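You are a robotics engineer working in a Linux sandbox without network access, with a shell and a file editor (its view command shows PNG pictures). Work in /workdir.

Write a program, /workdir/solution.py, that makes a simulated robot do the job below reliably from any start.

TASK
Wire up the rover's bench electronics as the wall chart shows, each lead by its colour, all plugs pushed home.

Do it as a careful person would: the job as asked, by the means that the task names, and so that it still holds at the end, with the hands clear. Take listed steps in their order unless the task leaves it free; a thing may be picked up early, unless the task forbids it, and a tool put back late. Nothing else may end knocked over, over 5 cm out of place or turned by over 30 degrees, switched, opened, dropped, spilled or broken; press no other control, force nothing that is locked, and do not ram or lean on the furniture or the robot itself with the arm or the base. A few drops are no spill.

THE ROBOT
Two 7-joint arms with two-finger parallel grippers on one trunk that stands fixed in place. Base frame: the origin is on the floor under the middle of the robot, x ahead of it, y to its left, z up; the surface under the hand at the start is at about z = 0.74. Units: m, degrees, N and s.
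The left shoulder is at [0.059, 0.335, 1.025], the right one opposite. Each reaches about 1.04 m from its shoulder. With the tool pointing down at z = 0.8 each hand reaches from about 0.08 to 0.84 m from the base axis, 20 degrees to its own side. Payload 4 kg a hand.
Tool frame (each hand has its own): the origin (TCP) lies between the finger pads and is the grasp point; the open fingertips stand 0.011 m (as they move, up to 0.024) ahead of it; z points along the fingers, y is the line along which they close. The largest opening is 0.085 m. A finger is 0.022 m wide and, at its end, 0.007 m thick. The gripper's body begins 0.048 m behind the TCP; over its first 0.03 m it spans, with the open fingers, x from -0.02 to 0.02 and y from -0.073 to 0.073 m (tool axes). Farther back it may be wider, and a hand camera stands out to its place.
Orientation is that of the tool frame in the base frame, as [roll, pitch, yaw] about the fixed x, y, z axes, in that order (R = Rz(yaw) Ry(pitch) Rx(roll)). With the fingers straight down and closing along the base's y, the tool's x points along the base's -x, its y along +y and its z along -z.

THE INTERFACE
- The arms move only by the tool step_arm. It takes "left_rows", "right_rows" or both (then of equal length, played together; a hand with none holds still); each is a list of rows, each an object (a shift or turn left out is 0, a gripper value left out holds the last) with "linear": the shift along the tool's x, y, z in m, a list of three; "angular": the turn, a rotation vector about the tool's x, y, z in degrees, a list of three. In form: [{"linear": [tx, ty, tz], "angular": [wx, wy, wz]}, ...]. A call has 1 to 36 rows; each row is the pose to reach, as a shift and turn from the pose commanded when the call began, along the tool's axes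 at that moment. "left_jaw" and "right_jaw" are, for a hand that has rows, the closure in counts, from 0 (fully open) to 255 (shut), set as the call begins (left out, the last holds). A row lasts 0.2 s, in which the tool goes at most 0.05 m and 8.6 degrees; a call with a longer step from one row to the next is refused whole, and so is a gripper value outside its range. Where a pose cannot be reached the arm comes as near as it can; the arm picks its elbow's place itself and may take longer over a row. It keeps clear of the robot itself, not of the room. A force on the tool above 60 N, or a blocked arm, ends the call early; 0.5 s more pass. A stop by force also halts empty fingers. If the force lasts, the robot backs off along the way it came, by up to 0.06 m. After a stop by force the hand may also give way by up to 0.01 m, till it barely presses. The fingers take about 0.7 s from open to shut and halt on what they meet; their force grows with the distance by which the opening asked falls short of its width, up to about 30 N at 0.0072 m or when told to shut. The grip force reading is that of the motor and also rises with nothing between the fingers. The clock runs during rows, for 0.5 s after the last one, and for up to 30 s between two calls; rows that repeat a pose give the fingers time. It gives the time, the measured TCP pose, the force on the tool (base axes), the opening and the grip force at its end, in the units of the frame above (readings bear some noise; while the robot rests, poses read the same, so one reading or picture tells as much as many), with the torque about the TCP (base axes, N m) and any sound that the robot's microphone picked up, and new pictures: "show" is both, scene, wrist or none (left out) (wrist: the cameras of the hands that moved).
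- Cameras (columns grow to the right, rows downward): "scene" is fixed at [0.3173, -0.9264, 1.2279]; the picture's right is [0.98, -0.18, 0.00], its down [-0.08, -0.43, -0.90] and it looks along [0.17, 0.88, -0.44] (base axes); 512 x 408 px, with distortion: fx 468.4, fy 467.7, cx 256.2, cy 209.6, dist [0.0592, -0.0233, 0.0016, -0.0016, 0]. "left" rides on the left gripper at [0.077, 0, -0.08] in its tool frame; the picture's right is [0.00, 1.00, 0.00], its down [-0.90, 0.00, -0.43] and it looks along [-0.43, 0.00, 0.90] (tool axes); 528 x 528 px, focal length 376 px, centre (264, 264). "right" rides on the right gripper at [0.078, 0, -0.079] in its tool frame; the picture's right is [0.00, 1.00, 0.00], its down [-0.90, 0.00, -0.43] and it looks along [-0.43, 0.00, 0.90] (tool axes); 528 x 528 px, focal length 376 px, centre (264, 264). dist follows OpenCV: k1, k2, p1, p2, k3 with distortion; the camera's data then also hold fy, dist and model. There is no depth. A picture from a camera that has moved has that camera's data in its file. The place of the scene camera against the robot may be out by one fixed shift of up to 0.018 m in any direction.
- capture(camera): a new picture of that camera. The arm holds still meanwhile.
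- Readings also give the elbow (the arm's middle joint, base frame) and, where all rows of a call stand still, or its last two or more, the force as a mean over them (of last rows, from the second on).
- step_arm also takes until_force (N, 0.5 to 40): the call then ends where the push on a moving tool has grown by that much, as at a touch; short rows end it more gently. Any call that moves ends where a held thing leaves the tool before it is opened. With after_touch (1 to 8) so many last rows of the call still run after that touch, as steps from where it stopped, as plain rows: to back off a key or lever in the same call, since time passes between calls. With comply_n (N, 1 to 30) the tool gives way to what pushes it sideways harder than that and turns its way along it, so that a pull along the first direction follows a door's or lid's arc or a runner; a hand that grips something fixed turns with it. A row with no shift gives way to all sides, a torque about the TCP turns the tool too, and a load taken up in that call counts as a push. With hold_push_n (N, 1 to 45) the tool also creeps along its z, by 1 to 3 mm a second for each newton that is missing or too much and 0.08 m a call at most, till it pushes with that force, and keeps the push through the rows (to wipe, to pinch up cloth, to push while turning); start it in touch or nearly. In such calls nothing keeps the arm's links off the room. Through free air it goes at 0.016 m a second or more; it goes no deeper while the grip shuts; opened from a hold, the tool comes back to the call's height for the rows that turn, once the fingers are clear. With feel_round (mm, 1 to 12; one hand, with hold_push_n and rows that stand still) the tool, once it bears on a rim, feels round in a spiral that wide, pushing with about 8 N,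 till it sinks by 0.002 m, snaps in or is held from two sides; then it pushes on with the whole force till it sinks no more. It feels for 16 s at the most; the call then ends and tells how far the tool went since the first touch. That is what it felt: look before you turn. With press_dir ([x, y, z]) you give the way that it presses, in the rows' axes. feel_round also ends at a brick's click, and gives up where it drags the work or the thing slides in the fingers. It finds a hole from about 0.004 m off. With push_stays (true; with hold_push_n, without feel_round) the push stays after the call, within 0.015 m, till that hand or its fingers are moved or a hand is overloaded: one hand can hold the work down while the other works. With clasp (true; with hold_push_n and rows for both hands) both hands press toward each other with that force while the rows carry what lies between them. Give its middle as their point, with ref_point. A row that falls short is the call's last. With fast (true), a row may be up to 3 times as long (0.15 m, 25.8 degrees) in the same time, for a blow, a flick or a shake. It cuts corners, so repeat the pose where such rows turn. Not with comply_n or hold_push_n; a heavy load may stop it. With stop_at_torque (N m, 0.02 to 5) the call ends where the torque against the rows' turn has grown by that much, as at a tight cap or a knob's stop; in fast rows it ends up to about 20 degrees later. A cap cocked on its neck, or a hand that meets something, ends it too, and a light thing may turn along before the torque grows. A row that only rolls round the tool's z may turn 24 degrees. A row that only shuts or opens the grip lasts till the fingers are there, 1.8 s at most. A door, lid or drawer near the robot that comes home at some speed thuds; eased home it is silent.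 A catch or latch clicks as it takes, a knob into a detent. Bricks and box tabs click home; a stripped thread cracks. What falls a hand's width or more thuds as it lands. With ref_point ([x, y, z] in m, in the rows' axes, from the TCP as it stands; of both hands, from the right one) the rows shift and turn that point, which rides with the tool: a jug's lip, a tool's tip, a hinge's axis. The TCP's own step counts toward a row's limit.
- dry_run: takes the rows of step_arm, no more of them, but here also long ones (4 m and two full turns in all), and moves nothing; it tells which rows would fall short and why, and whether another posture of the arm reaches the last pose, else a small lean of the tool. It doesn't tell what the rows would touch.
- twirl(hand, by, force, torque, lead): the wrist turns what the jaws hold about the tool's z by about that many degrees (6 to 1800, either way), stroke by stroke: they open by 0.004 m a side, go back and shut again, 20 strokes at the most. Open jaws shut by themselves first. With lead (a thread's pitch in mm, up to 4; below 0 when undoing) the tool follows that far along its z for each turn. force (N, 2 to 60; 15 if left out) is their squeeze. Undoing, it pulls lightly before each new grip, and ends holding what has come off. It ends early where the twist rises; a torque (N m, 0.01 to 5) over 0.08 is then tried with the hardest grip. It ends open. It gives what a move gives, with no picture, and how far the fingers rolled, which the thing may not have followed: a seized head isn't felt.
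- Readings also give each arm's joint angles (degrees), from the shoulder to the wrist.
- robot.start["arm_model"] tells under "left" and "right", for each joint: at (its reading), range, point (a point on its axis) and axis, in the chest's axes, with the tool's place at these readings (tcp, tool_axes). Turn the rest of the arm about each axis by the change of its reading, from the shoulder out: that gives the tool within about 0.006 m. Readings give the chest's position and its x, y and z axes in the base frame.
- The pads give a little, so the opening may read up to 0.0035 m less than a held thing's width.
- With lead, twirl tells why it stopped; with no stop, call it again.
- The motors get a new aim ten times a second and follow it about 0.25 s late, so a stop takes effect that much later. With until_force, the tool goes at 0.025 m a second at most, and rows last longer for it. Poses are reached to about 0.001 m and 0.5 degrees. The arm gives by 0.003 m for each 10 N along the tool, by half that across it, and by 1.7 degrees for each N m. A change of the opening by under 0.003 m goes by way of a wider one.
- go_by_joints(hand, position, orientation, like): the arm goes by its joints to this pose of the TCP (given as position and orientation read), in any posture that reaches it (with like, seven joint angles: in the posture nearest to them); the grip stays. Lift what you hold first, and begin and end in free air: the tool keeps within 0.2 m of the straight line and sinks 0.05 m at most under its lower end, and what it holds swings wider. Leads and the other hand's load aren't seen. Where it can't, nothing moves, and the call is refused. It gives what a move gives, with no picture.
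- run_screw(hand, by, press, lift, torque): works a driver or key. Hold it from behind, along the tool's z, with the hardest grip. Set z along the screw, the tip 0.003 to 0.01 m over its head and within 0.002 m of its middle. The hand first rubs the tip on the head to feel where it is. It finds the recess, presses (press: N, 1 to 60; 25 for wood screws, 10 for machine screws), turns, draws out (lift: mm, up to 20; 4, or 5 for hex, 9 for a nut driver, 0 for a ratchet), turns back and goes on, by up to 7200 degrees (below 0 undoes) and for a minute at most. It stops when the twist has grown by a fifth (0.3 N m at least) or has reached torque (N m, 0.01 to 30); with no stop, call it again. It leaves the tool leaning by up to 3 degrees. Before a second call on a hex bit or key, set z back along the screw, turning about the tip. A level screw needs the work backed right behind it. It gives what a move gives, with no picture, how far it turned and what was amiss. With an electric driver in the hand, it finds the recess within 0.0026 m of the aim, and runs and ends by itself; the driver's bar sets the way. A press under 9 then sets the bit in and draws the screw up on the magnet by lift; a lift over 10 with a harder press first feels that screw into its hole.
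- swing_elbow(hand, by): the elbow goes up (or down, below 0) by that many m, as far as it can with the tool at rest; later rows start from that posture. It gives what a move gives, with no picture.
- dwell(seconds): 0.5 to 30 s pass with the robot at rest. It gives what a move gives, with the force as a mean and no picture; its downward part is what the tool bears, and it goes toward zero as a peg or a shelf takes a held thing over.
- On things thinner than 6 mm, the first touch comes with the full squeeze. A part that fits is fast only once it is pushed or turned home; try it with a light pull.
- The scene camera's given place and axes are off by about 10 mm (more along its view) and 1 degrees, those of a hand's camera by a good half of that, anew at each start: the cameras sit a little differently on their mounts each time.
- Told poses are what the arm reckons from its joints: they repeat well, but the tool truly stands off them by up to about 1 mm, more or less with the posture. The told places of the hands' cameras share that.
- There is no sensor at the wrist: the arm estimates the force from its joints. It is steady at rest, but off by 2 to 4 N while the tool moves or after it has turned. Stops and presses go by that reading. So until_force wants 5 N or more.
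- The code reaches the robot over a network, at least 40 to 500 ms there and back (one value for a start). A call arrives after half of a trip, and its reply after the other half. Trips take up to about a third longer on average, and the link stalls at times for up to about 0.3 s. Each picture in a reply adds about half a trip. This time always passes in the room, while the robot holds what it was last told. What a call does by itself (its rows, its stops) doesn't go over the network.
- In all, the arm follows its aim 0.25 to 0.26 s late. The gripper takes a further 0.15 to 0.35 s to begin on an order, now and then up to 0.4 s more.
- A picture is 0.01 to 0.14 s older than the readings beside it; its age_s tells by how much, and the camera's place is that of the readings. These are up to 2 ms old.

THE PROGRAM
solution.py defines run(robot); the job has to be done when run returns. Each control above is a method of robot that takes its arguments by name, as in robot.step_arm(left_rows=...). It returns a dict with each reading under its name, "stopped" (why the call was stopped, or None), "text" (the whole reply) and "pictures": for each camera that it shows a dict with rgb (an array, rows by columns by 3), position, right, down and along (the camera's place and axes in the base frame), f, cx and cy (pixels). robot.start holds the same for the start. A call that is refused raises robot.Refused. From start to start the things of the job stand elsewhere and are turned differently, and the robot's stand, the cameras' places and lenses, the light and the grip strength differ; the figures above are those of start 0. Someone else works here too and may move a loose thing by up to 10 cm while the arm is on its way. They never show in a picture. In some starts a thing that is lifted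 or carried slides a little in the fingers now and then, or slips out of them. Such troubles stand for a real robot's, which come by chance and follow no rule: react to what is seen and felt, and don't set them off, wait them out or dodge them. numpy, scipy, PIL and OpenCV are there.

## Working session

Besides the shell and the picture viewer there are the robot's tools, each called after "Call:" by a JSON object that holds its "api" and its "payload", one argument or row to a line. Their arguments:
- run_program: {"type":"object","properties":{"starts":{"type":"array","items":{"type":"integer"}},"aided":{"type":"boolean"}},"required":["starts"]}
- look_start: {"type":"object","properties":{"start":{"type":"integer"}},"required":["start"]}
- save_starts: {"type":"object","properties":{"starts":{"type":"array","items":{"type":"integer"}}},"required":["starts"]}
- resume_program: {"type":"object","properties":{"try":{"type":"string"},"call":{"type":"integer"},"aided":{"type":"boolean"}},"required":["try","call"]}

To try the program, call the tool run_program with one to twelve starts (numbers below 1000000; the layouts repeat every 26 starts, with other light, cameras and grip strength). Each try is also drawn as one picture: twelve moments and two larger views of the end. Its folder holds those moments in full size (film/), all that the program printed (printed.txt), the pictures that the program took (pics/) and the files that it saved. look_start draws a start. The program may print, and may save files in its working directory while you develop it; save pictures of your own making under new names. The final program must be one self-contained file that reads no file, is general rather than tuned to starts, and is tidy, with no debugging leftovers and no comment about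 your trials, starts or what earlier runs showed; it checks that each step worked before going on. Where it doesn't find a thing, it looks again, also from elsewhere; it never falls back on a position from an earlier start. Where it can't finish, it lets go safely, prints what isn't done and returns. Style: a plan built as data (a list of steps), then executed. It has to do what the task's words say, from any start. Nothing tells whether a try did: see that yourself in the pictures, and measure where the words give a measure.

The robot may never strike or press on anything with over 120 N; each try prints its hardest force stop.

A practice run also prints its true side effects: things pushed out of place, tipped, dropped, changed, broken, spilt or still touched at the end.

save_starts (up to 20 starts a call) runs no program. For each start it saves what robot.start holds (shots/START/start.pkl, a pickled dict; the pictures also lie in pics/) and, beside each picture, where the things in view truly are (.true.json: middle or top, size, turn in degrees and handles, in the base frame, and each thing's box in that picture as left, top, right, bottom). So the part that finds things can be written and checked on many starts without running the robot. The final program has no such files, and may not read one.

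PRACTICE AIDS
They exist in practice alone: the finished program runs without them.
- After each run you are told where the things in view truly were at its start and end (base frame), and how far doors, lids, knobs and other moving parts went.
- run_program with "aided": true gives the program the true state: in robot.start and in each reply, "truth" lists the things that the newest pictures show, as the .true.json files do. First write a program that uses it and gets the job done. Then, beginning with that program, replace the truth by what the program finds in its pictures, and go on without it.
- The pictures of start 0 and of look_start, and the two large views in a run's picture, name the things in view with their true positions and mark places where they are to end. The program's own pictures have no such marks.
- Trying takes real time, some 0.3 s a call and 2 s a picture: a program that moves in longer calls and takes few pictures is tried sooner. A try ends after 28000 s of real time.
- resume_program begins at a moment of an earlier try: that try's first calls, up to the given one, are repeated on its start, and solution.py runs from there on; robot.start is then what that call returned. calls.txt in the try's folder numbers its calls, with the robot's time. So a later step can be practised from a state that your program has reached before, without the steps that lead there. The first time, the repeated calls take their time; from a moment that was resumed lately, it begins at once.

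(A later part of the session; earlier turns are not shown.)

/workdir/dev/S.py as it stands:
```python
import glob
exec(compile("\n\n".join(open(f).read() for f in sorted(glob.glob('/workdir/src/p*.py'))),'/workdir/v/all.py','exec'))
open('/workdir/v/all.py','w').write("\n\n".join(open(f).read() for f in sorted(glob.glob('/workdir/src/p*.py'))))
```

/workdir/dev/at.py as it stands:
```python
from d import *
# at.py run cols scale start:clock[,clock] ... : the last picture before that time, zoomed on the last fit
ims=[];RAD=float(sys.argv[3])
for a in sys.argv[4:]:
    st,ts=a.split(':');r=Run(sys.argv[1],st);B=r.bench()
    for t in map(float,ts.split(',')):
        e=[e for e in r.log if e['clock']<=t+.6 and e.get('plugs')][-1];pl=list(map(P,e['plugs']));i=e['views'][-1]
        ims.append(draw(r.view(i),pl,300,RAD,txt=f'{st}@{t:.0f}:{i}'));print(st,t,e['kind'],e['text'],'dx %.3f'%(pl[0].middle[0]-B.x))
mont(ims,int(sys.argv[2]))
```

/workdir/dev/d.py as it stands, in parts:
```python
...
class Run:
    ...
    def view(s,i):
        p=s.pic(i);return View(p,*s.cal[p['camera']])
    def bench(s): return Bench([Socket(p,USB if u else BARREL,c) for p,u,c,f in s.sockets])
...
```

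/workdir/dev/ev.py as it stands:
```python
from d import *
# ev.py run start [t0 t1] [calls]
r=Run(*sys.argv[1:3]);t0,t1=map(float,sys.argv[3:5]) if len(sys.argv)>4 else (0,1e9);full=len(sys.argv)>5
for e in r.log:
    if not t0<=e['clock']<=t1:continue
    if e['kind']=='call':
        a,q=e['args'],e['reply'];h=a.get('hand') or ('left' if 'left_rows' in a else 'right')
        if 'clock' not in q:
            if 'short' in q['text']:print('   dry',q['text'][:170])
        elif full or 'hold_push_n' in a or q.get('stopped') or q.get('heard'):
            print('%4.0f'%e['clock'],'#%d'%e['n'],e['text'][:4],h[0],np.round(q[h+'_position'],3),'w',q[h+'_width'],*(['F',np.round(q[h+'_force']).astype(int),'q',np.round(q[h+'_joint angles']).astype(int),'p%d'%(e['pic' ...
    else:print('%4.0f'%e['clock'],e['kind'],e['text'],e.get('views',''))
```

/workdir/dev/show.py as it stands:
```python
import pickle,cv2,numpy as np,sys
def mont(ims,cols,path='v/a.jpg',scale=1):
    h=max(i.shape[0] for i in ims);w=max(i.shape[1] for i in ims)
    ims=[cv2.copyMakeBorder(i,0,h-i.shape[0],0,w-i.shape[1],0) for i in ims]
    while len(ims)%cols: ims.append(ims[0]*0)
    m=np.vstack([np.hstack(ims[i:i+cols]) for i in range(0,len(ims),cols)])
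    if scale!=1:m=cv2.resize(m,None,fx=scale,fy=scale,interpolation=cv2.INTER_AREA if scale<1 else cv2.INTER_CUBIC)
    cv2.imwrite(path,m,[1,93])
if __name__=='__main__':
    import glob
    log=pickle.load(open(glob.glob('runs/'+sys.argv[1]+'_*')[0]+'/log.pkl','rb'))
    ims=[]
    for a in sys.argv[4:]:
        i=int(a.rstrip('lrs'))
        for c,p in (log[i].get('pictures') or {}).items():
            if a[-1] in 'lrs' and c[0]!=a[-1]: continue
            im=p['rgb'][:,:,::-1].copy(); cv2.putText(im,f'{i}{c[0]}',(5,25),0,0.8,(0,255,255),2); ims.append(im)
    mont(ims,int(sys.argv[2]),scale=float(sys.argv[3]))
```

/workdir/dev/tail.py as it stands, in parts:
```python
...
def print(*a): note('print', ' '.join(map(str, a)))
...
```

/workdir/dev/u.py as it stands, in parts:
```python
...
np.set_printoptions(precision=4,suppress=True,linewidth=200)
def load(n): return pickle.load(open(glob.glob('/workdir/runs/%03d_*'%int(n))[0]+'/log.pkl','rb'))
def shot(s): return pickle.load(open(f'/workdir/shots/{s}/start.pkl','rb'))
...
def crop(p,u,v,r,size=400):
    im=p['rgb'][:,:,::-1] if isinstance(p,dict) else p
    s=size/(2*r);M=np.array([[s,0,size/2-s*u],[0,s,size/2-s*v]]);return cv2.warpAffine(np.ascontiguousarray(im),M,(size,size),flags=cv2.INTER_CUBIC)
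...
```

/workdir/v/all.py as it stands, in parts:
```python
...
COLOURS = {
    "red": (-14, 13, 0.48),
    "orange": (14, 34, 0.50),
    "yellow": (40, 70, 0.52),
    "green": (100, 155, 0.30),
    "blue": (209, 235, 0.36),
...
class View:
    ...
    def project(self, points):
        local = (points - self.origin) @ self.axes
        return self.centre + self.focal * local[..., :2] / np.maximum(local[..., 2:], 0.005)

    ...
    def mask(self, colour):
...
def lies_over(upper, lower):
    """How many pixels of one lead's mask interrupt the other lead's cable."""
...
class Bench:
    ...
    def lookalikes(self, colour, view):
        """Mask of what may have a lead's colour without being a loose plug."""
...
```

Call:
{"api": "run_program", "payload": {
  "starts": [63,64,65,66,67,68,69,70,71,72,73,74]
}}

```text
start 63: the program ran to its end; ended at 727 s after 267 calls; force stops 0; side effects: none; picture: runs/019_start63/film.png
truly, at the start (base frame, m): purple patch lead middle [0.412, 0.479, 0.743]; purple plug middle [0.525, 0.469, 0.748], turned 65.0 degrees; purple plug middle [0.491, 0.397, 0.748], turned 65.0 degrees; orange patch lead middle [0.347, 0.3, 0.743]; orange plug middle [0.459, 0.279, 0.748], turned 59.0 degrees; orange plug middle [0.418, 0.21, 0.748], turned 59.0 degrees; red patch lead middle [0.418, 0.011, 0.744]; red plug middle [0.526, 0.033, 0.748], turned 87.0 degrees; red plug middle [0.521, -0.047, 0.748], turned 87.0 degrees; yellow patch lead middle [0.419, -0.054, 0.743]; yellow plug middle [0.522, -0.004, 0.748], turned 96.0 degrees; yellow plug middle [0.529, -0.084, 0.748], turned 96.0 degrees; blue patch lead middle [0.36, -0.135, 0.744]; blue plug middle [0.445, -0.056, 0.748], turned 111.0 degrees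; blue plug middle [0.477, -0.13, 0.747], turned 113.0 degrees; green patch lead middle [0.393, -0.278, 0.743]
truly, at the end (base frame, m): purple patch lead middle [0.647, 0.369, 0.899]; purple plug middle [0.633, 0.323, 0.792], turned -111.0 degrees; purple plug middle [0.634, 0.415, 0.795], turned -160.0 degrees; orange patch lead middle [0.647, 0.138, 0.843]; orange plug middle [0.634, 0.025, 0.791], turned -50.0 degrees; orange plug middle [0.634, 0.267, 0.791], turned 178.0 degrees; red patch lead middle [0.679, 0.121, 0.886]; red plug middle [0.633, 0.077, 0.792], turned -91.0 degrees; red plug middle [0.634, 0.17, 0.801], turned -139.0 degrees; yellow patch lead middle [0.64, -0.072, 0.897]; yellow plug middle [0.634, -0.108, 0.791], turned -91.0 degrees; yellow plug middle [0.633, -0.027, 0.791], turned 180.0 degrees; blue patch lead middle [0.649, -0.243, 0.897]; blue plug middle [0.634, -0.296, 0.799], turned -88.0 degrees; blue plug middle [0.633, -0.16, 0.79], turned -90.0 degrees; green patch lead middle [0.623, -0.273, 0.897]
All plugs are home.

start 64: the program ran to its end; ended at 765 s after 280 calls; force stops 0; side effects: none; picture: runs/019_start64/film.png
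truly, at the start (base frame, m): purple patch lead middle [0.425, 0.405, 0.743]; purple plug middle [0.539, 0.41, 0.748], turned 72.0 degrees; purple plug middle [0.514, 0.334, 0.748], turned 72.0 degrees; orange patch lead middle [0.401, 0.198, 0.743]; orange plug middle [0.484, 0.276, 0.748], turned 113.0 degrees; orange plug middle [0.515, 0.202, 0.748], turned 113.0 degrees; red patch lead middle [0.407, 0.075, 0.743]; red plug middle [0.505, 0.133, 0.748], turned 101.0 degrees; red plug middle [0.519, 0.055, 0.748], turned 98.0 degrees; yellow patch lead middle [0.443, -0.031, 0.743]; yellow plug middle [0.553, 0.0, 0.748], turned 85.0 degrees; yellow plug middle [0.546, -0.079, 0.748], turned 85.0 degrees; blue patch lead middle [0.368, -0.148, 0.742]; blue plug middle [0.483, -0.141, 0.747], turned 73.0 degrees; blue plug middle [0.46, -0.217, 0.747], turned 73.0 degrees; green patch lead middle [0.471, -0.325, 0.743]
truly, at the end (base frame, m): purple patch lead middle [0.702, 0.37, 0.898]; purple plug middle [0.684, 0.323, 0.791], turned -110.0 degrees; purple plug middle [0.684, 0.415, 0.796], turned -139.0 degrees; orange patch lead middle [0.689, 0.143, 0.882]; orange plug middle [0.683, 0.025, 0.792], turned -90.0 degrees; orange plug middle [0.684, 0.267, 0.791], turned -70.0 degrees; red patch lead middle [0.704, 0.12, 0.899]; red plug middle [0.683, 0.077, 0.792], turned 0.0 degrees; red plug middle [0.683, 0.17, 0.801], turned -90.0 degrees; yellow patch lead middle [0.692, -0.07, 0.897]; yellow plug middle [0.684, -0.108, 0.791], turned -90.0 degrees; yellow plug middle [0.684, -0.027, 0.791], turned -179.0 degrees; blue patch lead middle [0.688, -0.241, 0.899]; blue plug middle [0.684, -0.296, 0.799], turned -90.0 degrees; blue plug middle [0.684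, -0.16, 0.79], turned -89.0 degrees; green patch lead middle [0.669, -0.277, 0.897]
All plugs are home.

start 65: the program ran to its end; ended at 753 s after 258 calls; force stops 0; side effects: none; picture: runs/019_start65/film.png
truly, at the start (base frame, m): purple patch lead middle [0.485, 0.418, 0.743]; purple plug middle [0.596, 0.39, 0.748], turned 56.0 degrees; purple plug middle [0.551, 0.324, 0.748], turned 56.0 degrees; orange patch lead middle [0.456, 0.205, 0.743]; orange plug middle [0.569, 0.219, 0.748], turned 77.0 degrees; orange plug middle [0.551, 0.141, 0.748], turned 77.0 degrees; red patch lead middle [0.471, 0.056, 0.743]; red plug middle [0.576, 0.099, 0.748], turned 92.0 degrees; red plug middle [0.579, 0.019, 0.748], turned 92.0 degrees; yellow patch lead middle [0.471, -0.101, 0.743]; yellow plug middle [0.579, -0.063, 0.748], turned 89.0 degrees; yellow plug middle [0.577, -0.143, 0.748], turned 89.0 degrees; blue patch lead middle [0.402, -0.289, 0.743]; blue plug middle [0.501, -0.229, 0.747], turned 101.0 degrees; blue plug middle [0.516, -0.307, 0.747], turned 101.0 degrees; green patch lead middle [0.419, -0.414, 0.743]
truly, at the end (base frame, m): purple patch lead middle [0.69, 0.267, 0.9]; purple plug middle [0.683, 0.223, 0.792], turned -49.0 degrees; purple plug middle [0.684, 0.315, 0.795], turned -160.0 degrees; orange patch lead middle [0.695, 0.05, 0.882]; orange plug middle [0.683, -0.075, 0.792], turned 0.0 degrees; orange plug middle [0.683, 0.167, 0.791], turned -90.0 degrees; red patch lead middle [0.711, 0.023, 0.897]; red plug middle [0.684, -0.023, 0.791], turned 0.0 degrees; red plug middle [0.684, 0.07, 0.8], turned -90.0 degrees; yellow patch lead middle [0.685, -0.171, 0.897]; yellow plug middle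 [0.684, -0.208, 0.791], turned -111.0 degrees; yellow plug middle [0.683, -0.127, 0.792], turned 180.0 degrees; blue patch lead middle [0.668, -0.316, 0.898]; blue plug middle [0.684, -0.395, 0.799], turned -90.0 degrees; blue plug middle [0.683, -0.26, 0.79], turned -91.0 degrees; green patch lead middle [0.668, -0.395, 0.897]
All plugs are home.

start 66: the program ran to its end; ended at 691 s after 265 calls; force stops 0; side effects: none; picture: runs/019_start66/film.png
truly, at the start (base frame, m): purple patch lead middle [0.419, 0.26, 0.743]; purple plug middle [0.519, 0.312, 0.748], turned 97.0 degrees; purple plug middle [0.53, 0.235, 0.748], turned 92.0 degrees; orange patch lead middle [0.433, 0.149, 0.743]; orange plug middle [0.548, 0.161, 0.748], turned 73.0 degrees; orange plug middle [0.525, 0.084, 0.748], turned 74.0 degrees; red patch lead middle [0.422, 0.015, 0.743]; red plug middle [0.536, 0.008, 0.748], turned 66.0 degrees; red plug middle [0.503, -0.065, 0.748], turned 66.0 degrees; yellow patch lead middle [0.404, -0.141, 0.743]; yellow plug middle [0.517, -0.123, 0.748], turned 79.0 degrees; yellow plug middle [0.501, -0.201, 0.748], turned 79.0 degrees; blue patch lead middle [0.458, -0.352, 0.743]; blue plug middle [0.556, -0.291, 0.747], turned 102.0 degrees; blue plug middle [0.572, -0.369, 0.747], turned 102.0 degrees; green patch lead middle [0.48, -0.518, 0.743]
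truly, at the end (base frame, m): purple patch lead middle [0.689, 0.217, 0.9]; purple plug middle [0.683, 0.172, 0.792], turned -49.0 degrees; purple plug middle [0.684, 0.265, 0.795], turned -159.0 degrees; orange patch lead middle [0.694, -0.001, 0.882]; orange plug middle [0.683, -0.125, 0.792], turned 0.0 degrees; orange plug middle [0.684, 0.117, 0.791], turned -90.0 degrees; red patch lead middle [0.711, -0.033, 0.897]; red plug middle [0.684, -0.073, 0.791], turned -91.0 degrees; red plug middle [0.683, 0.02, 0.801], turned -179.0 degrees; yellow patch lead middle [0.697, -0.216, 0.895]; yellow plug middle [0.683, -0.258, 0.792], turned -111.0 degrees; yellow plug middle [0.683, -0.177, 0.791], turned 159.0 degrees; blue patch lead middle [0.685, -0.368, 0.901]; blue plug middle [0.684, -0.446, 0.799], turned -90.0 degrees; blue plug middle [0.683, -0.31, 0.79], turned -90.0 degrees; green patch lead middle [0.689, -0.46, 0.894]
All plugs are home.

start 67: the program ran to its end; ended at 658 s after 262 calls; force stops 0; side effects: none; picture: runs/019_start67/film.png
truly, at the start (base frame, m): purple patch lead middle [0.323, 0.303, 0.742]; purple plug middle [0.435, 0.322, 0.748], turned 79.0 degrees; purple plug middle [0.42, 0.243, 0.748], turned 79.0 degrees; orange patch lead middle [0.383, 0.186, 0.743]; orange plug middle [0.492, 0.22, 0.748], turned 87.0 degrees; orange plug middle [0.488, 0.14, 0.748], turned 87.0 degrees; red patch lead middle [0.377, 0.026, 0.743]; red plug middle [0.49, 0.04, 0.748], turned 76.0 degrees; red plug middle [0.471, -0.038, 0.748], turned 76.0 degrees; yellow patch lead middle [0.408, -0.143, 0.743]; yellow plug middle [0.522, -0.14, 0.748], turned 71.0 degrees; yellow plug middle [0.497, -0.215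, 0.748], turned 71.0 degrees; blue patch lead middle [0.307, -0.188, 0.741]; blue plug middle [0.42, -0.163, 0.748], turned 83.0 degrees; blue plug middle [0.408, -0.242, 0.747], turned 82.0 degrees; green patch lead middle [0.366, -0.486, 0.743]
truly, at the end (base frame, m): purple patch lead middle [0.649, 0.249, 0.896]; purple plug middle [0.633, 0.223, 0.791], turned -70.0 degrees; purple plug middle [0.633, 0.315, 0.796], turned -71.0 degrees; orange patch lead middle [0.642, 0.049, 0.883]; orange plug middle [0.633, -0.075, 0.792], turned 0.0 degrees; orange plug middle [0.633, 0.167, 0.792], turned -91.0 degrees; red patch lead middle [0.659, 0.018, 0.899]; red plug middle [0.634, -0.023, 0.791], turned -91.0 degrees; red plug middle [0.634, 0.07, 0.8], turned -159.0 degrees; yellow patch lead middle [0.639, -0.168, 0.898]; yellow plug middle [0.633, -0.208, 0.791], turned -90.0 degrees; yellow plug middle [0.633, -0.127, 0.792], turned -180.0 degrees; blue patch lead middle [0.655, -0.345, 0.894]; blue plug middle [0.634, -0.396, 0.799], turned -89.0 degrees; blue plug middle [0.634, -0.26, 0.79], turned -89.0 degrees; green patch lead middle [0.646, -0.393, 0.899]
All plugs are home.

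start 68: the program ran to its end; ended at 645 s after 244 calls; force stops 0; side effects: none; picture: runs/019_start68/film.png
truly, at the start (base frame, m): purple patch lead middle [0.43, 0.468, 0.743]; purple plug middle [0.544, 0.478, 0.748], turned 74.0 degrees; purple plug middle [0.522, 0.401, 0.748], turned 74.0 degrees; orange patch lead middle [0.322, 0.197, 0.742]; orange plug middle [0.436, 0.199, 0.748], turned 71.0 degrees; orange plug middle [0.409, 0.124, 0.748], turned 71.0 degrees; red patch lead middle [0.404, 0.118, 0.745]; red plug middle [0.516, 0.168, 0.748], turned 79.0 degrees; red plug middle [0.501, 0.09, 0.748], turned 79.0 degrees; yellow patch lead middle [0.409, 0.027, 0.743]; yellow plug middle [0.523, 0.037, 0.748], turned 74.0 degrees; yellow plug middle [0.501, -0.04, 0.748], turned 74.0 degrees; blue patch lead middle [0.405, -0.256, 0.743]; blue plug middle [0.496, -0.185, 0.747], turned 108.0 degrees; blue plug middle [0.52, -0.261, 0.747], turned 108.0 degrees; green patch lead middle [0.382, -0.417, 0.743]
truly, at the end (base frame, m): purple patch lead middle [0.656, 0.377, 0.897]; purple plug middle [0.633, 0.323, 0.791], turned -111.0 degrees; purple plug middle [0.634, 0.415, 0.795], turned -141.0 degrees; orange patch lead middle [0.655, 0.145, 0.879]; orange plug middle [0.634, 0.025, 0.791], turned -90.0 degrees; orange plug middle [0.633, 0.267, 0.792], turned -176.0 degrees; red patch lead middle [0.675, 0.143, 0.882]; red plug middle [0.633, 0.077, 0.791], turned -89.0 degrees; red plug middle [0.634, 0.17, 0.8], turned -179.0 degrees; yellow patch lead middle [0.641, -0.07, 0.897]; yellow plug middle [0.634, -0.108, 0.791], turned -91.0 degrees; yellow plug middle [0.634, -0.027, 0.791], turned 179.0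 degrees; blue patch lead middle [0.64, -0.237, 0.9]; blue plug middle [0.634, -0.296, 0.799], turned -90.0 degrees; blue plug middle [0.634, -0.16, 0.79], turned -91.0 degrees; green patch lead middle [0.639, -0.292, 0.9]
All plugs are home.

start 69: the program ran to its end; ended at 632 s after 266 calls; force stops 0; side effects: none; picture: runs/019_start69/film.png
truly, at the start (base frame, m): purple patch lead middle [0.385, 0.29, 0.743]; purple plug middle [0.484, 0.358, 0.748], turned 108.0 degrees; purple plug middle [0.493, 0.273, 0.748], turned 105.0 degrees; orange patch lead middle [0.459, 0.201, 0.743]; orange plug middle [0.573, 0.211, 0.748], turned 76.0 degrees; orange plug middle [0.552, 0.134, 0.748], turned 74.0 degrees; red patch lead middle [0.4, 0.002, 0.744]; red plug middle [0.514, 0.018, 0.748], turned 76.0 degrees; red plug middle [0.495, -0.064, 0.748], turned 77.0 degrees; yellow patch lead middle [0.449, -0.047, 0.743]; yellow plug middle [0.562, -0.066, 0.748], turned 61.0 degrees; yellow plug middle [0.522, -0.136, 0.748], turned 61.0 degrees; blue patch lead middle [0.391, -0.26, 0.743]; blue plug middle [0.5, -0.22, 0.747], turned 92.0 degrees; blue plug middle [0.498, -0.298, 0.747], turned 86.0 degrees; green patch lead middle [0.419, -0.373, 0.743]
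truly, at the end (base frame, m): purple patch lead middle [0.717, 0.268, 0.888]; purple plug middle [0.684, 0.223, 0.791], turned 21.0 degrees; purple plug middle [0.683, 0.315, 0.796], turned -70.0 degrees; orange patch lead middle [0.694, 0.049, 0.882]; orange plug middle [0.683, -0.075, 0.791], turned 0.0 degrees; orange plug middle [0.683, 0.167, 0.792], turned -70.0 degrees; red patch lead middle [0.713, 0.027, 0.897]; red plug middle [0.683, -0.023, 0.792], turned -90.0 degrees; red plug middle [0.683, 0.07, 0.801], turned -159.0 degrees; yellow patch lead middle [0.695, -0.169, 0.896]; yellow plug middle [0.684, -0.208, 0.791], turned -110.0 degrees; yellow plug middle [0.684, -0.127, 0.791], turned 179.0 degrees; blue patch lead middle [0.686, -0.343, 0.899]; blue plug middle [0.684, -0.396, 0.799], turned -88.0 degrees; blue plug middle [0.684, -0.259, 0.79], turned -90.0 degrees; green patch lead middle [0.686, -0.369, 0.897]
All plugs are home.

start 70: the program ran to its end; ended at 740 s after 294 calls; force stops 0; side effects: none; picture: runs/019_start70/film.png
truly, at the start (base frame, m): purple patch lead middle [0.344, 0.173, 0.74]; purple plug middle [0.453, 0.207, 0.748], turned 87.0 degrees; purple plug middle [0.449, 0.127, 0.748], turned 87.0 degrees; orange patch lead middle [0.346, -0.034, 0.739]; orange plug middle [0.43, 0.043, 0.748], turned 112.0 degrees; orange plug middle [0.46, -0.031, 0.748], turned 112.0 degrees; red patch lead middle [0.446, -0.055, 0.744]; red plug middle [0.533, -0.022, 0.748], turned 106.0 degrees; red plug middle [0.555, -0.099, 0.748], turned 106.0 degrees; yellow patch lead middle [0.452, -0.193, 0.743]; yellow plug middle [0.563, -0.166, 0.748], turned 83.0 degrees; yellow plug middle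 [0.554, -0.245, 0.748], turned 83.0 degrees; blue patch lead middle [0.385, -0.367, 0.743]; blue plug middle [0.459, -0.278, 0.747], turned 120.0 degrees; blue plug middle [0.499, -0.347, 0.747], turned 120.0 degrees; green patch lead middle [0.345, -0.518, 0.74]
truly, at the end (base frame, m): purple patch lead middle [0.715, 0.211, 0.892]; purple plug middle [0.684, 0.173, 0.791], turned -69.0 degrees; purple plug middle [0.683, 0.265, 0.796], turned -49.0 degrees; orange patch lead middle [0.71, -0.003, 0.875]; orange plug middle [0.684, -0.125, 0.791], turned -1.0 degrees; orange plug middle [0.683, 0.117, 0.792], turned -70.0 degrees; red patch lead middle [0.669, -0.063, 0.885]; red plug middle [0.683, -0.073, 0.792], turned -90.0 degrees; red plug middle [0.684, 0.02, 0.8], turned 179.0 degrees; yellow patch lead middle [0.692, -0.22, 0.896]; yellow plug middle [0.684, -0.258, 0.791], turned -111.0 degrees; yellow plug middle [0.684, -0.177, 0.791], turned 159.0 degrees; blue patch lead middle [0.688, -0.393, 0.899]; blue plug middle [0.684, -0.446, 0.799], turned -90.0 degrees; blue plug middle [0.684, -0.309, 0.79], turned -90.0 degrees; green patch lead middle [0.688, -0.418, 0.897]
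All plugs are home.

start 71: the program ran to its end; ended at 794 s after 298 calls; force stops 0; side effects: none; picture: runs/019_start71/film.png
truly, at the start (base frame, m): purple patch lead middle [0.447, 0.301, 0.743]; purple plug middle [0.555, 0.338, 0.748], turned 88.0 degrees; purple plug middle [0.552, 0.258, 0.748], turned 88.0 degrees; orange patch lead middle [0.422, 0.074, 0.742]; orange plug middle [0.5, 0.158, 0.748], turned 116.0 degrees; orange plug middle [0.536, 0.086, 0.748], turned 116.0 degrees; red patch lead middle [0.474, -0.082, 0.744]; red plug middle [0.546, 0.008, 0.748], turned 121.0 degrees; red plug middle [0.586, -0.061, 0.748], turned 120.0 degrees; yellow patch lead middle [0.503, -0.142, 0.744]; yellow plug middle [0.616, -0.124, 0.748], turned 78.0 degrees; yellow plug middle [0.599, -0.202, 0.748], turned 78.0 degrees; blue patch lead middle [0.421, -0.203, 0.744]; blue plug middle [0.534, -0.161, 0.748], turned 94.0 degrees; blue plug middle [0.526, -0.238, 0.747], turned 93.0 degrees; green patch lead middle [0.463, -0.435, 0.743]
truly, at the end (base frame, m): purple patch lead middle [0.756, 0.264, 0.896]; purple plug middle [0.733, 0.224, 0.792], turned -40.0 degrees; purple plug middle [0.734, 0.315, 0.795], turned -70.0 degrees; orange patch lead middle [0.749, 0.043, 0.88]; orange plug middle [0.734, -0.075, 0.792], turned -89.0 degrees; orange plug middle [0.734, 0.167, 0.791], turned -70.0 degrees; red patch lead middle [0.784, 0.06, 0.844]; red plug middle [0.733, -0.023, 0.792], turned -91.0 degrees; red plug middle [0.734, 0.07, 0.8], turned -90.0 degrees; yellow patch lead middle [0.729, -0.116, 0.825]; yellow plug middle [0.734, -0.208, 0.791], turned -109.0 degrees; yellow plug middle [0.734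, -0.127, 0.791], turned -90.0 degrees; blue patch lead middle [0.75, -0.317, 0.899]; blue plug middle [0.734, -0.396, 0.799], turned -90.0 degrees; blue plug middle [0.733, -0.26, 0.79], turned -90.0 degrees; green patch lead middle [0.728, -0.395, 0.9]
All plugs are home.

start 72: the program ran to its end; ended at 588 s after 253 calls; force stops 0; side effects: none; picture: runs/019_start72/film.png
truly, at the start (base frame, m): purple patch lead middle [0.395, 0.226, 0.739]; purple plug middle [0.478, 0.304, 0.748], turned 113.0 degrees; purple plug middle [0.509, 0.23, 0.748], turned 113.0 degrees; orange patch lead middle [0.511, 0.146, 0.743]; orange plug middle [0.59, 0.228, 0.748], turned 116.0 degrees; orange plug middle [0.625, 0.156, 0.748], turned 116.0 degrees; red patch lead middle [0.512, 0.003, 0.743]; red plug middle [0.604, 0.069, 0.748], turned 105.0 degrees; red plug middle [0.625, -0.008, 0.748], turned 105.0 degrees; yellow patch lead middle [0.499, -0.08, 0.745]; yellow plug middle [0.609, -0.048, 0.748], turned 85.0 degrees; yellow plug middle [0.603, -0.128, 0.748], turned 86.0 degrees; blue patch lead middle [0.463, -0.184, 0.743]; blue plug middle [0.579, -0.192, 0.747], turned 66.0 degrees; blue plug middle [0.546, -0.265, 0.747], turned 66.0 degrees; green patch lead middle [0.495, -0.429, 0.743]
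truly, at the end (base frame, m): purple patch lead middle [0.765, 0.318, 0.89]; purple plug middle [0.734, 0.273, 0.791], turned 20.0 degrees; purple plug middle [0.733, 0.365, 0.795], turned -70.0 degrees; orange patch lead middle [0.735, 0.093, 0.882]; orange plug middle [0.733, -0.025, 0.791], turned -89.0 degrees; orange plug middle [0.733, 0.217, 0.792], turned -69.0 degrees; red patch lead middle [0.752, 0.075, 0.899]; red plug middle [0.734, 0.027, 0.791], turned 0.0 degrees; red plug middle [0.733, 0.12, 0.801], turned -70.0 degrees; yellow patch lead middle [0.737, -0.119, 0.897]; yellow plug middle [0.733, -0.157, 0.792], turned -111.0 degrees; yellow plug middle [0.733, -0.077, 0.791], turned 180.0 degrees; blue patch lead middle [0.725, -0.263, 0.899]; blue plug middle [0.734, -0.345, 0.799], turned -90.0 degrees; blue plug middle [0.734, -0.21, 0.79], turned -91.0 degrees; green patch lead middle [0.723, -0.345, 0.899]
All plugs are home.

start 73: the program ran to its end; ended at 634 s after 256 calls; force stops 0; side effects: none; picture: runs/019_start73/film.png
truly, at the start (base frame, m): purple patch lead middle [0.339, 0.307, 0.738]; purple plug middle [0.452, 0.318, 0.748], turned 75.0 degrees; purple plug middle [0.432, 0.242, 0.748], turned 77.0 degrees; orange patch lead middle [0.444, 0.176, 0.743]; orange plug middle [0.547, 0.225, 0.748], turned 96.0 degrees; orange plug middle [0.554, 0.145, 0.748], turned 94.0 degrees; red patch lead middle [0.462, 0.071, 0.743]; red plug middle [0.574, 0.092, 0.748], turned 80.0 degrees; red plug middle [0.56, 0.013, 0.748], turned 80.0 degrees; yellow patch lead middle [0.469, -0.071, 0.743]; yellow plug middle [0.581, -0.05, 0.748], turned 80.0 degrees; yellow plug middle [0.567, -0.129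, 0.748], turned 80.0 degrees; blue patch lead middle [0.386, -0.246, 0.743]; blue plug middle [0.502, -0.244, 0.747], turned 71.0 degrees; blue plug middle [0.476, -0.319, 0.747], turned 71.0 degrees; green patch lead middle [0.422, -0.49, 0.743]
truly, at the end (base frame, m): purple patch lead middle [0.711, 0.264, 0.891]; purple plug middle [0.683, 0.223, 0.791], turned 21.0 degrees; purple plug middle [0.683, 0.315, 0.796], turned -70.0 degrees; orange patch lead middle [0.695, 0.049, 0.881]; orange plug middle [0.684, -0.075, 0.791], turned 2.0 degrees; orange plug middle [0.683, 0.167, 0.792], turned -69.0 degrees; red patch lead middle [0.71, 0.024, 0.897]; red plug middle [0.684, -0.023, 0.791], turned 1.0 degrees; red plug middle [0.684, 0.07, 0.8], turned -89.0 degrees; yellow patch lead middle [0.689, -0.172, 0.897]; yellow plug middle [0.684, -0.208, 0.791], turned -110.0 degrees; yellow plug middle [0.684, -0.127, 0.791], turned 180.0 degrees; blue patch lead middle [0.687, -0.312, 0.899]; blue plug middle [0.684, -0.396, 0.799], turned -90.0 degrees; blue plug middle [0.683, -0.26, 0.79], turned -90.0 degrees; green patch lead middle [0.689, -0.371, 0.897]
All plugs are home.

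start 74: the program ran to its end; ended at 647 s after 278 calls; force stops 0; side effects: none; picture: runs/019_start74/film.png
truly, at the start (base frame, m): purple patch lead middle [0.516, 0.271, 0.743]; purple plug middle [0.612, 0.332, 0.748], turned 103.0 degrees; purple plug middle [0.629, 0.254, 0.748], turned 103.0 degrees; orange patch lead middle [0.401, 0.151, 0.741]; orange plug middle [0.499, 0.209, 0.748], turned 101.0 degrees; orange plug middle [0.514, 0.131, 0.748], turned 101.0 degrees; red patch lead middle [0.491, 0.062, 0.743]; red plug middle [0.588, 0.122, 0.748], turned 101.0 degrees; red plug middle [0.604, 0.043, 0.748], turned 101.0 degrees; yellow patch lead middle [0.472, -0.099, 0.744]; yellow plug middle [0.548, -0.013, 0.748], turned 118.0 degrees; yellow plug middle [0.585, -0.084, 0.748], turned 117.0 degrees; blue patch lead middle [0.477, -0.169, 0.744]; blue plug middle [0.593, -0.163, 0.748], turned 74.0 degrees; blue plug middle [0.569, -0.239, 0.747], turned 72.0 degrees; green patch lead middle [0.46, -0.382, 0.743]
truly, at the end (base frame, m): purple patch lead middle [0.759, 0.35, 0.892]; purple plug middle [0.733, 0.324, 0.791], turned -130.0 degrees; purple plug middle [0.734, 0.415, 0.795], turned -49.0 degrees; orange patch lead middle [0.741, 0.142, 0.881]; orange plug middle [0.734, 0.025, 0.791], turned -89.0 degrees; orange plug middle [0.734, 0.267, 0.791], turned -69.0 degrees; red patch lead middle [0.761, 0.125, 0.897]; red plug middle [0.734, 0.077, 0.791], turned 0.0 degrees; red plug middle [0.734, 0.17, 0.8], turned -69.0 degrees; yellow patch lead middle [0.787, -0.049, 0.834]; yellow plug middle [0.734, -0.108, 0.791], turned -91.0 degrees; yellow plug middle [0.734, -0.027, 0.791], turned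 179.0 degrees; blue patch lead middle [0.732, -0.18, 0.813]; blue plug middle [0.734, -0.16, 0.79], turned -91.0 degrees; blue plug middle [0.734, -0.295, 0.799], turned -91.0 degrees; green patch lead middle [0.751, -0.292, 0.898]
All plugs are home.
```

```bash
cd /workdir && ./py -W ignore dev/t32.py 19 | sed -E 's/\| . OK OK  ?//g' ; cat > dev/ends.py <<'E'
from u import *
ims=[]
for d in sorted(glob.glob('runs/%03d_*'%int(sys.argv[1])),key=lambda d:int(d.split('start')[1])):
    im=cv2.imread(sorted(glob.glob(d+'/film/*'))[-1])[80:360,190:570].copy();cv2.putText(im,d.split('start')[1],(5,270),0,.8,(0,255,255),2);ims.append(im)
mont(ims,4)
E
./py dev/ends.py 19
```

```text
== 63 726 | b OK lay OK  | g OK lay OK  | - All plugs are home.@726 
== 64 765 | b OK NOGRIP@499 lay OK  | g OK lay OK  | - All plugs are home.@765 
== 65 753 | b OK lay OK  | g OK lay OK  | - All plugs are home.@753 
== 66 691 | b OK lay OK  | g OK lay OK  | - All plugs are home.@691 
== 67 658 | b OK lay OK  | - All plugs are home.@658 
== 68 645 | b OK lay OK  | - All plugs are home.@645 
== 69 632 | b OK lay OK  | g OK lay OK  | - All plugs are home.@632 
== 70 739 | - 11 sockets found@16  | b OK lay OK  | g OK lay lay OK  | - All plugs are home.@739 
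== 71 794 | r OK NOGRIP@471 NOGRIP@539 REGRIP20@564 pop@564 OK OK  | g OK lay OK  | - All plugs are home.@794 
== 72 588 | b OK lay OK  | g OK lay OK  | - All plugs are home.@588 
== 73 633 | b OK lay OK  | g OK lay OK  | - All plugs are home.@633 
== 74 647 | y OK lay NOGRIP@130 NOGRIP@135 REGRIP16@147 pop@147 OK OK  | b OK lay OK  | - All plugs are home.@647 
```

View /workdir/v/a.jpg

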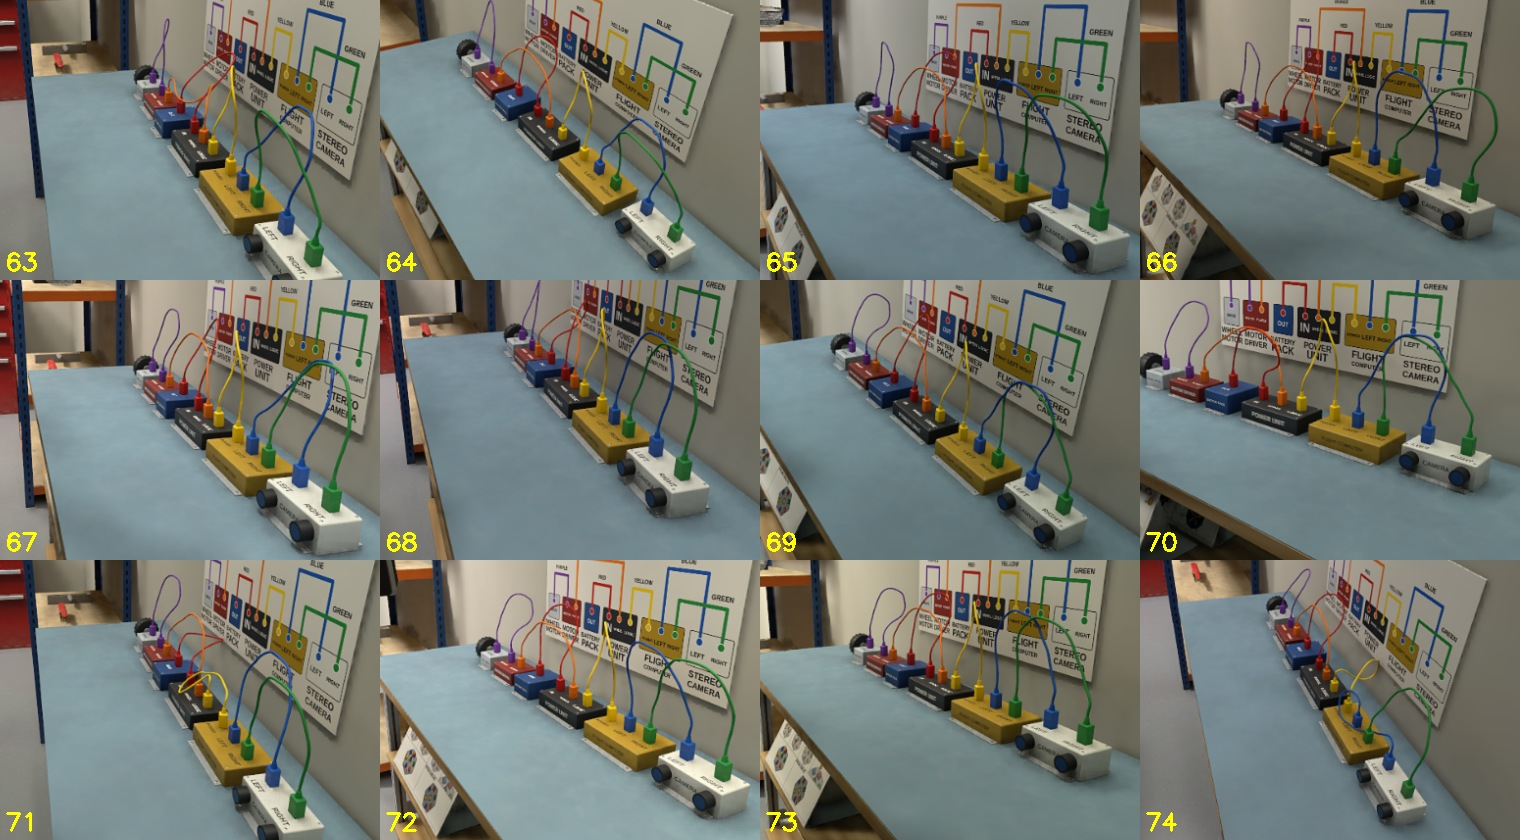

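```bash
cd /workdir && F="grep -v -e held -e hover"; ./py dev/ev.py 19 71 395 545 | $F | cut -c1-200; echo; ./py dev/ev.py 19 74 35 136 | $F| cut -c1-200; echo; ./py dev/ev.py 19 64 490 520 | $F| cut -c1-200;  ./py dev/at.py 19 4 0.16 71:471 74:95,130 64:499
```

```text
 406 found red [0.553 0.013 0.748] yaw 106 dip -0 roll -0 m 0.97; red [ 0.676 -0.002  0.748] yaw 111 dip 0 roll 0 m 0.70 [74, 75]
 406 move left red [0.553 0.013 0.748] yaw 106 dip -0 roll -0 m 0.97 -> Socket [ 0.734 -0.023  0.776] slant 20 yaw 20 spin 1 open 0.032 flip 0 back 0.005 by swing_to 
 471 found red [ 0.68  -0.004  0.753] yaw 95 dip 28 roll -0 m 0.90 [80, 81]
 471 print plug in the other red end: no red plug can be gripped where it lies 
 539 found red [ 0.682 -0.003  0.748] yaw 100 dip 0 roll -0 m 0.59 [82, 83, 84, 85, 86, 87, 88, 89, 90, 91, 92, 93, 94, 95]
 539 print plug in the other red end: no red plug can be gripped where it lies 
 539 move right red [ 0.734 -0.023  0.791] yaw -180 dip 90 roll 0 m 0.00 -> Socket [ 0.734 -0.023  0.776] slant 20 yaw 0 spin 1 open 0.032 flip 0 back 0.005 by swing_to 

  58 found yellow [ 0.587 -0.084  0.748] yaw 26 dip -0 roll -0 m 0.97; yellow [ 0.549 -0.014  0.748] yaw 28 dip -0 roll -0 m 0.93 [26, 27]
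  58 move right yellow [ 0.549 -0.014  0.748] yaw 28 dip -0 roll -0 m 0.93 -> Socket [ 0.734 -0.108  0.777] slant 20 yaw 0 spin 1 open 0.032 flip 0 back 0.005 by swing_to 
 101 found yellow [ 0.641 -0.148  0.748] yaw -80 dip 0 roll 0 m 0.90 [32, 33]
 101 move right yellow [ 0.641 -0.148  0.748] yaw -80 dip 0 roll 0 m 0.90 -> Plug [ 0.515 -0.127  0.753] slant 0 yaw 0 spin 0 open 0.032 flip 0 back 0.032 by follow 
 125 laid yellow [ 0.529 -0.122  0.753] yaw -160 dip -0 roll 0 m 0.90 
 130 found yellow [ 0.529 -0.14   0.748] yaw -135 dip 0 roll -0 m 0.93 [36, 37]
 130 print plug in the other yellow end: no yellow plug can be gripped where it lies 
 135 found yellow [ 0.529 -0.14   0.748] yaw -136 dip 0 roll -0 m 0.94 [38, 39]
 135 print plug in the other yellow end: no yellow plug can be gripped where it lies 
 135 move right yellow [ 0.734 -0.108  0.792] yaw -180 dip 90 roll 0 m 0.00 -> Socket [ 0.734 -0.108  0.777] slant 20 yaw 0 spin 1 open 0.032 flip 0 back 0.005 by swing_to 

 499 found blue [ 0.643 -0.378  0.757] yaw -30 dip 33 roll -46 m 0.83 [80, 81]
 499 print plug in the other blue end: no blue plug can be gripped where it lies 
 512 found blue [ 0.508 -0.154  0.751] yaw 147 dip 1 roll 90 m 0.97 [82, 83]
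 512 move left blue [ 0.508 -0.154  0.751] yaw 147 dip 1 roll 90 m 0.97 -> Plug [ 0.413 -0.033  0.753] slant 0 yaw 0 spin 0 open 0.032 flip 0 back 0.005 by follow 
71 471.0 found red [ 0.68  -0.004  0.753] yaw 95 dip 28 roll -0 m 0.90 dx -0.054
74 95.0 held shift [0. 0. 0.] turn [0. 0. 0.] m -1.00 dx -0.001
74 130.0 found yellow [ 0.529 -0.14   0.748] yaw -135 dip 0 roll -0 m 0.93 dx -0.205
64 499.0 found blue [ 0.643 -0.378  0.757] yaw -30 dip 33 roll -46 m 0.83 dx -0.042
```

View /workdir/v/a.jpg

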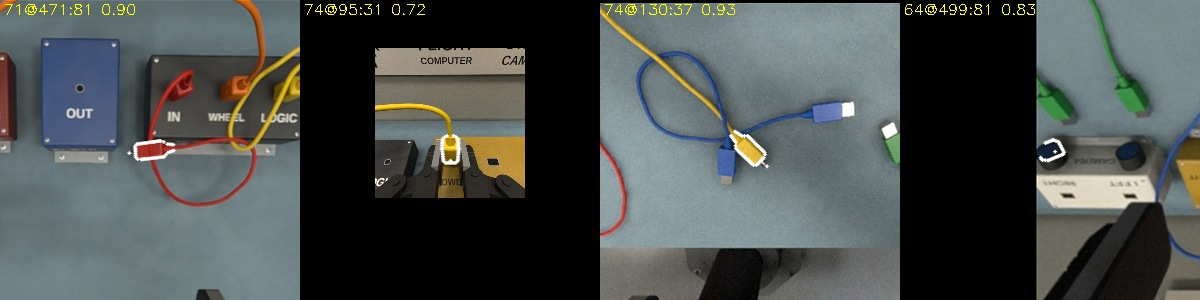

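```bash
cd /workdir && cat > dev/t35.py <<'E'
from d import *
ims=[]
for a in sys.argv[2:]:
    st,x,y=a.split(':');r=Run(sys.argv[1],st);B=r.bench();p=np.array([float(x),float(y),.742])
    I=[i for i,q in enumerate(r.pics) if q['camera']!='scene' and sum(k['call']==q['call'] for k in r.pics)==2][-8:];V=[r.view(i) for i in I]
    c=Counter()
    for v in V:
        m={n:v.mask(n)&~B.lookalikes(n,v) for n in COLOURS}
        for u,l in permutations(COLOURS,2):c[u+'>'+l]+=lies_over(m[u],m[l])
    print(st,r.order,{k:n for k,n in c.items() if n})
    v=min(V,key=lambda v:np.linalg.norm(v.project(p)-[264,190]));ims.append(crop(v.rgb[:,:,::-1],*v.project(p),135,540))
mont(ims,3)
E
./py dev/t35.py 19 71:0.5:-0.13 74:0.49:-0.12 63:0.43:-0.05
```

```text
71 ['purple', 'orange', 'blue', 'yellow', 'red', 'green'] {'red>yellow': 138, 'yellow>red': 343, 'blue>yellow': 161}
74 ['yellow', 'purple', 'red', 'orange', 'blue', 'green'] {'yellow>blue': 191, 'blue>yellow': 169}
63 ['purple', 'red', 'orange', 'blue', 'yellow', 'green'] {'red>yellow': 177, 'yellow>red': 117, 'blue>yellow': 144}
```

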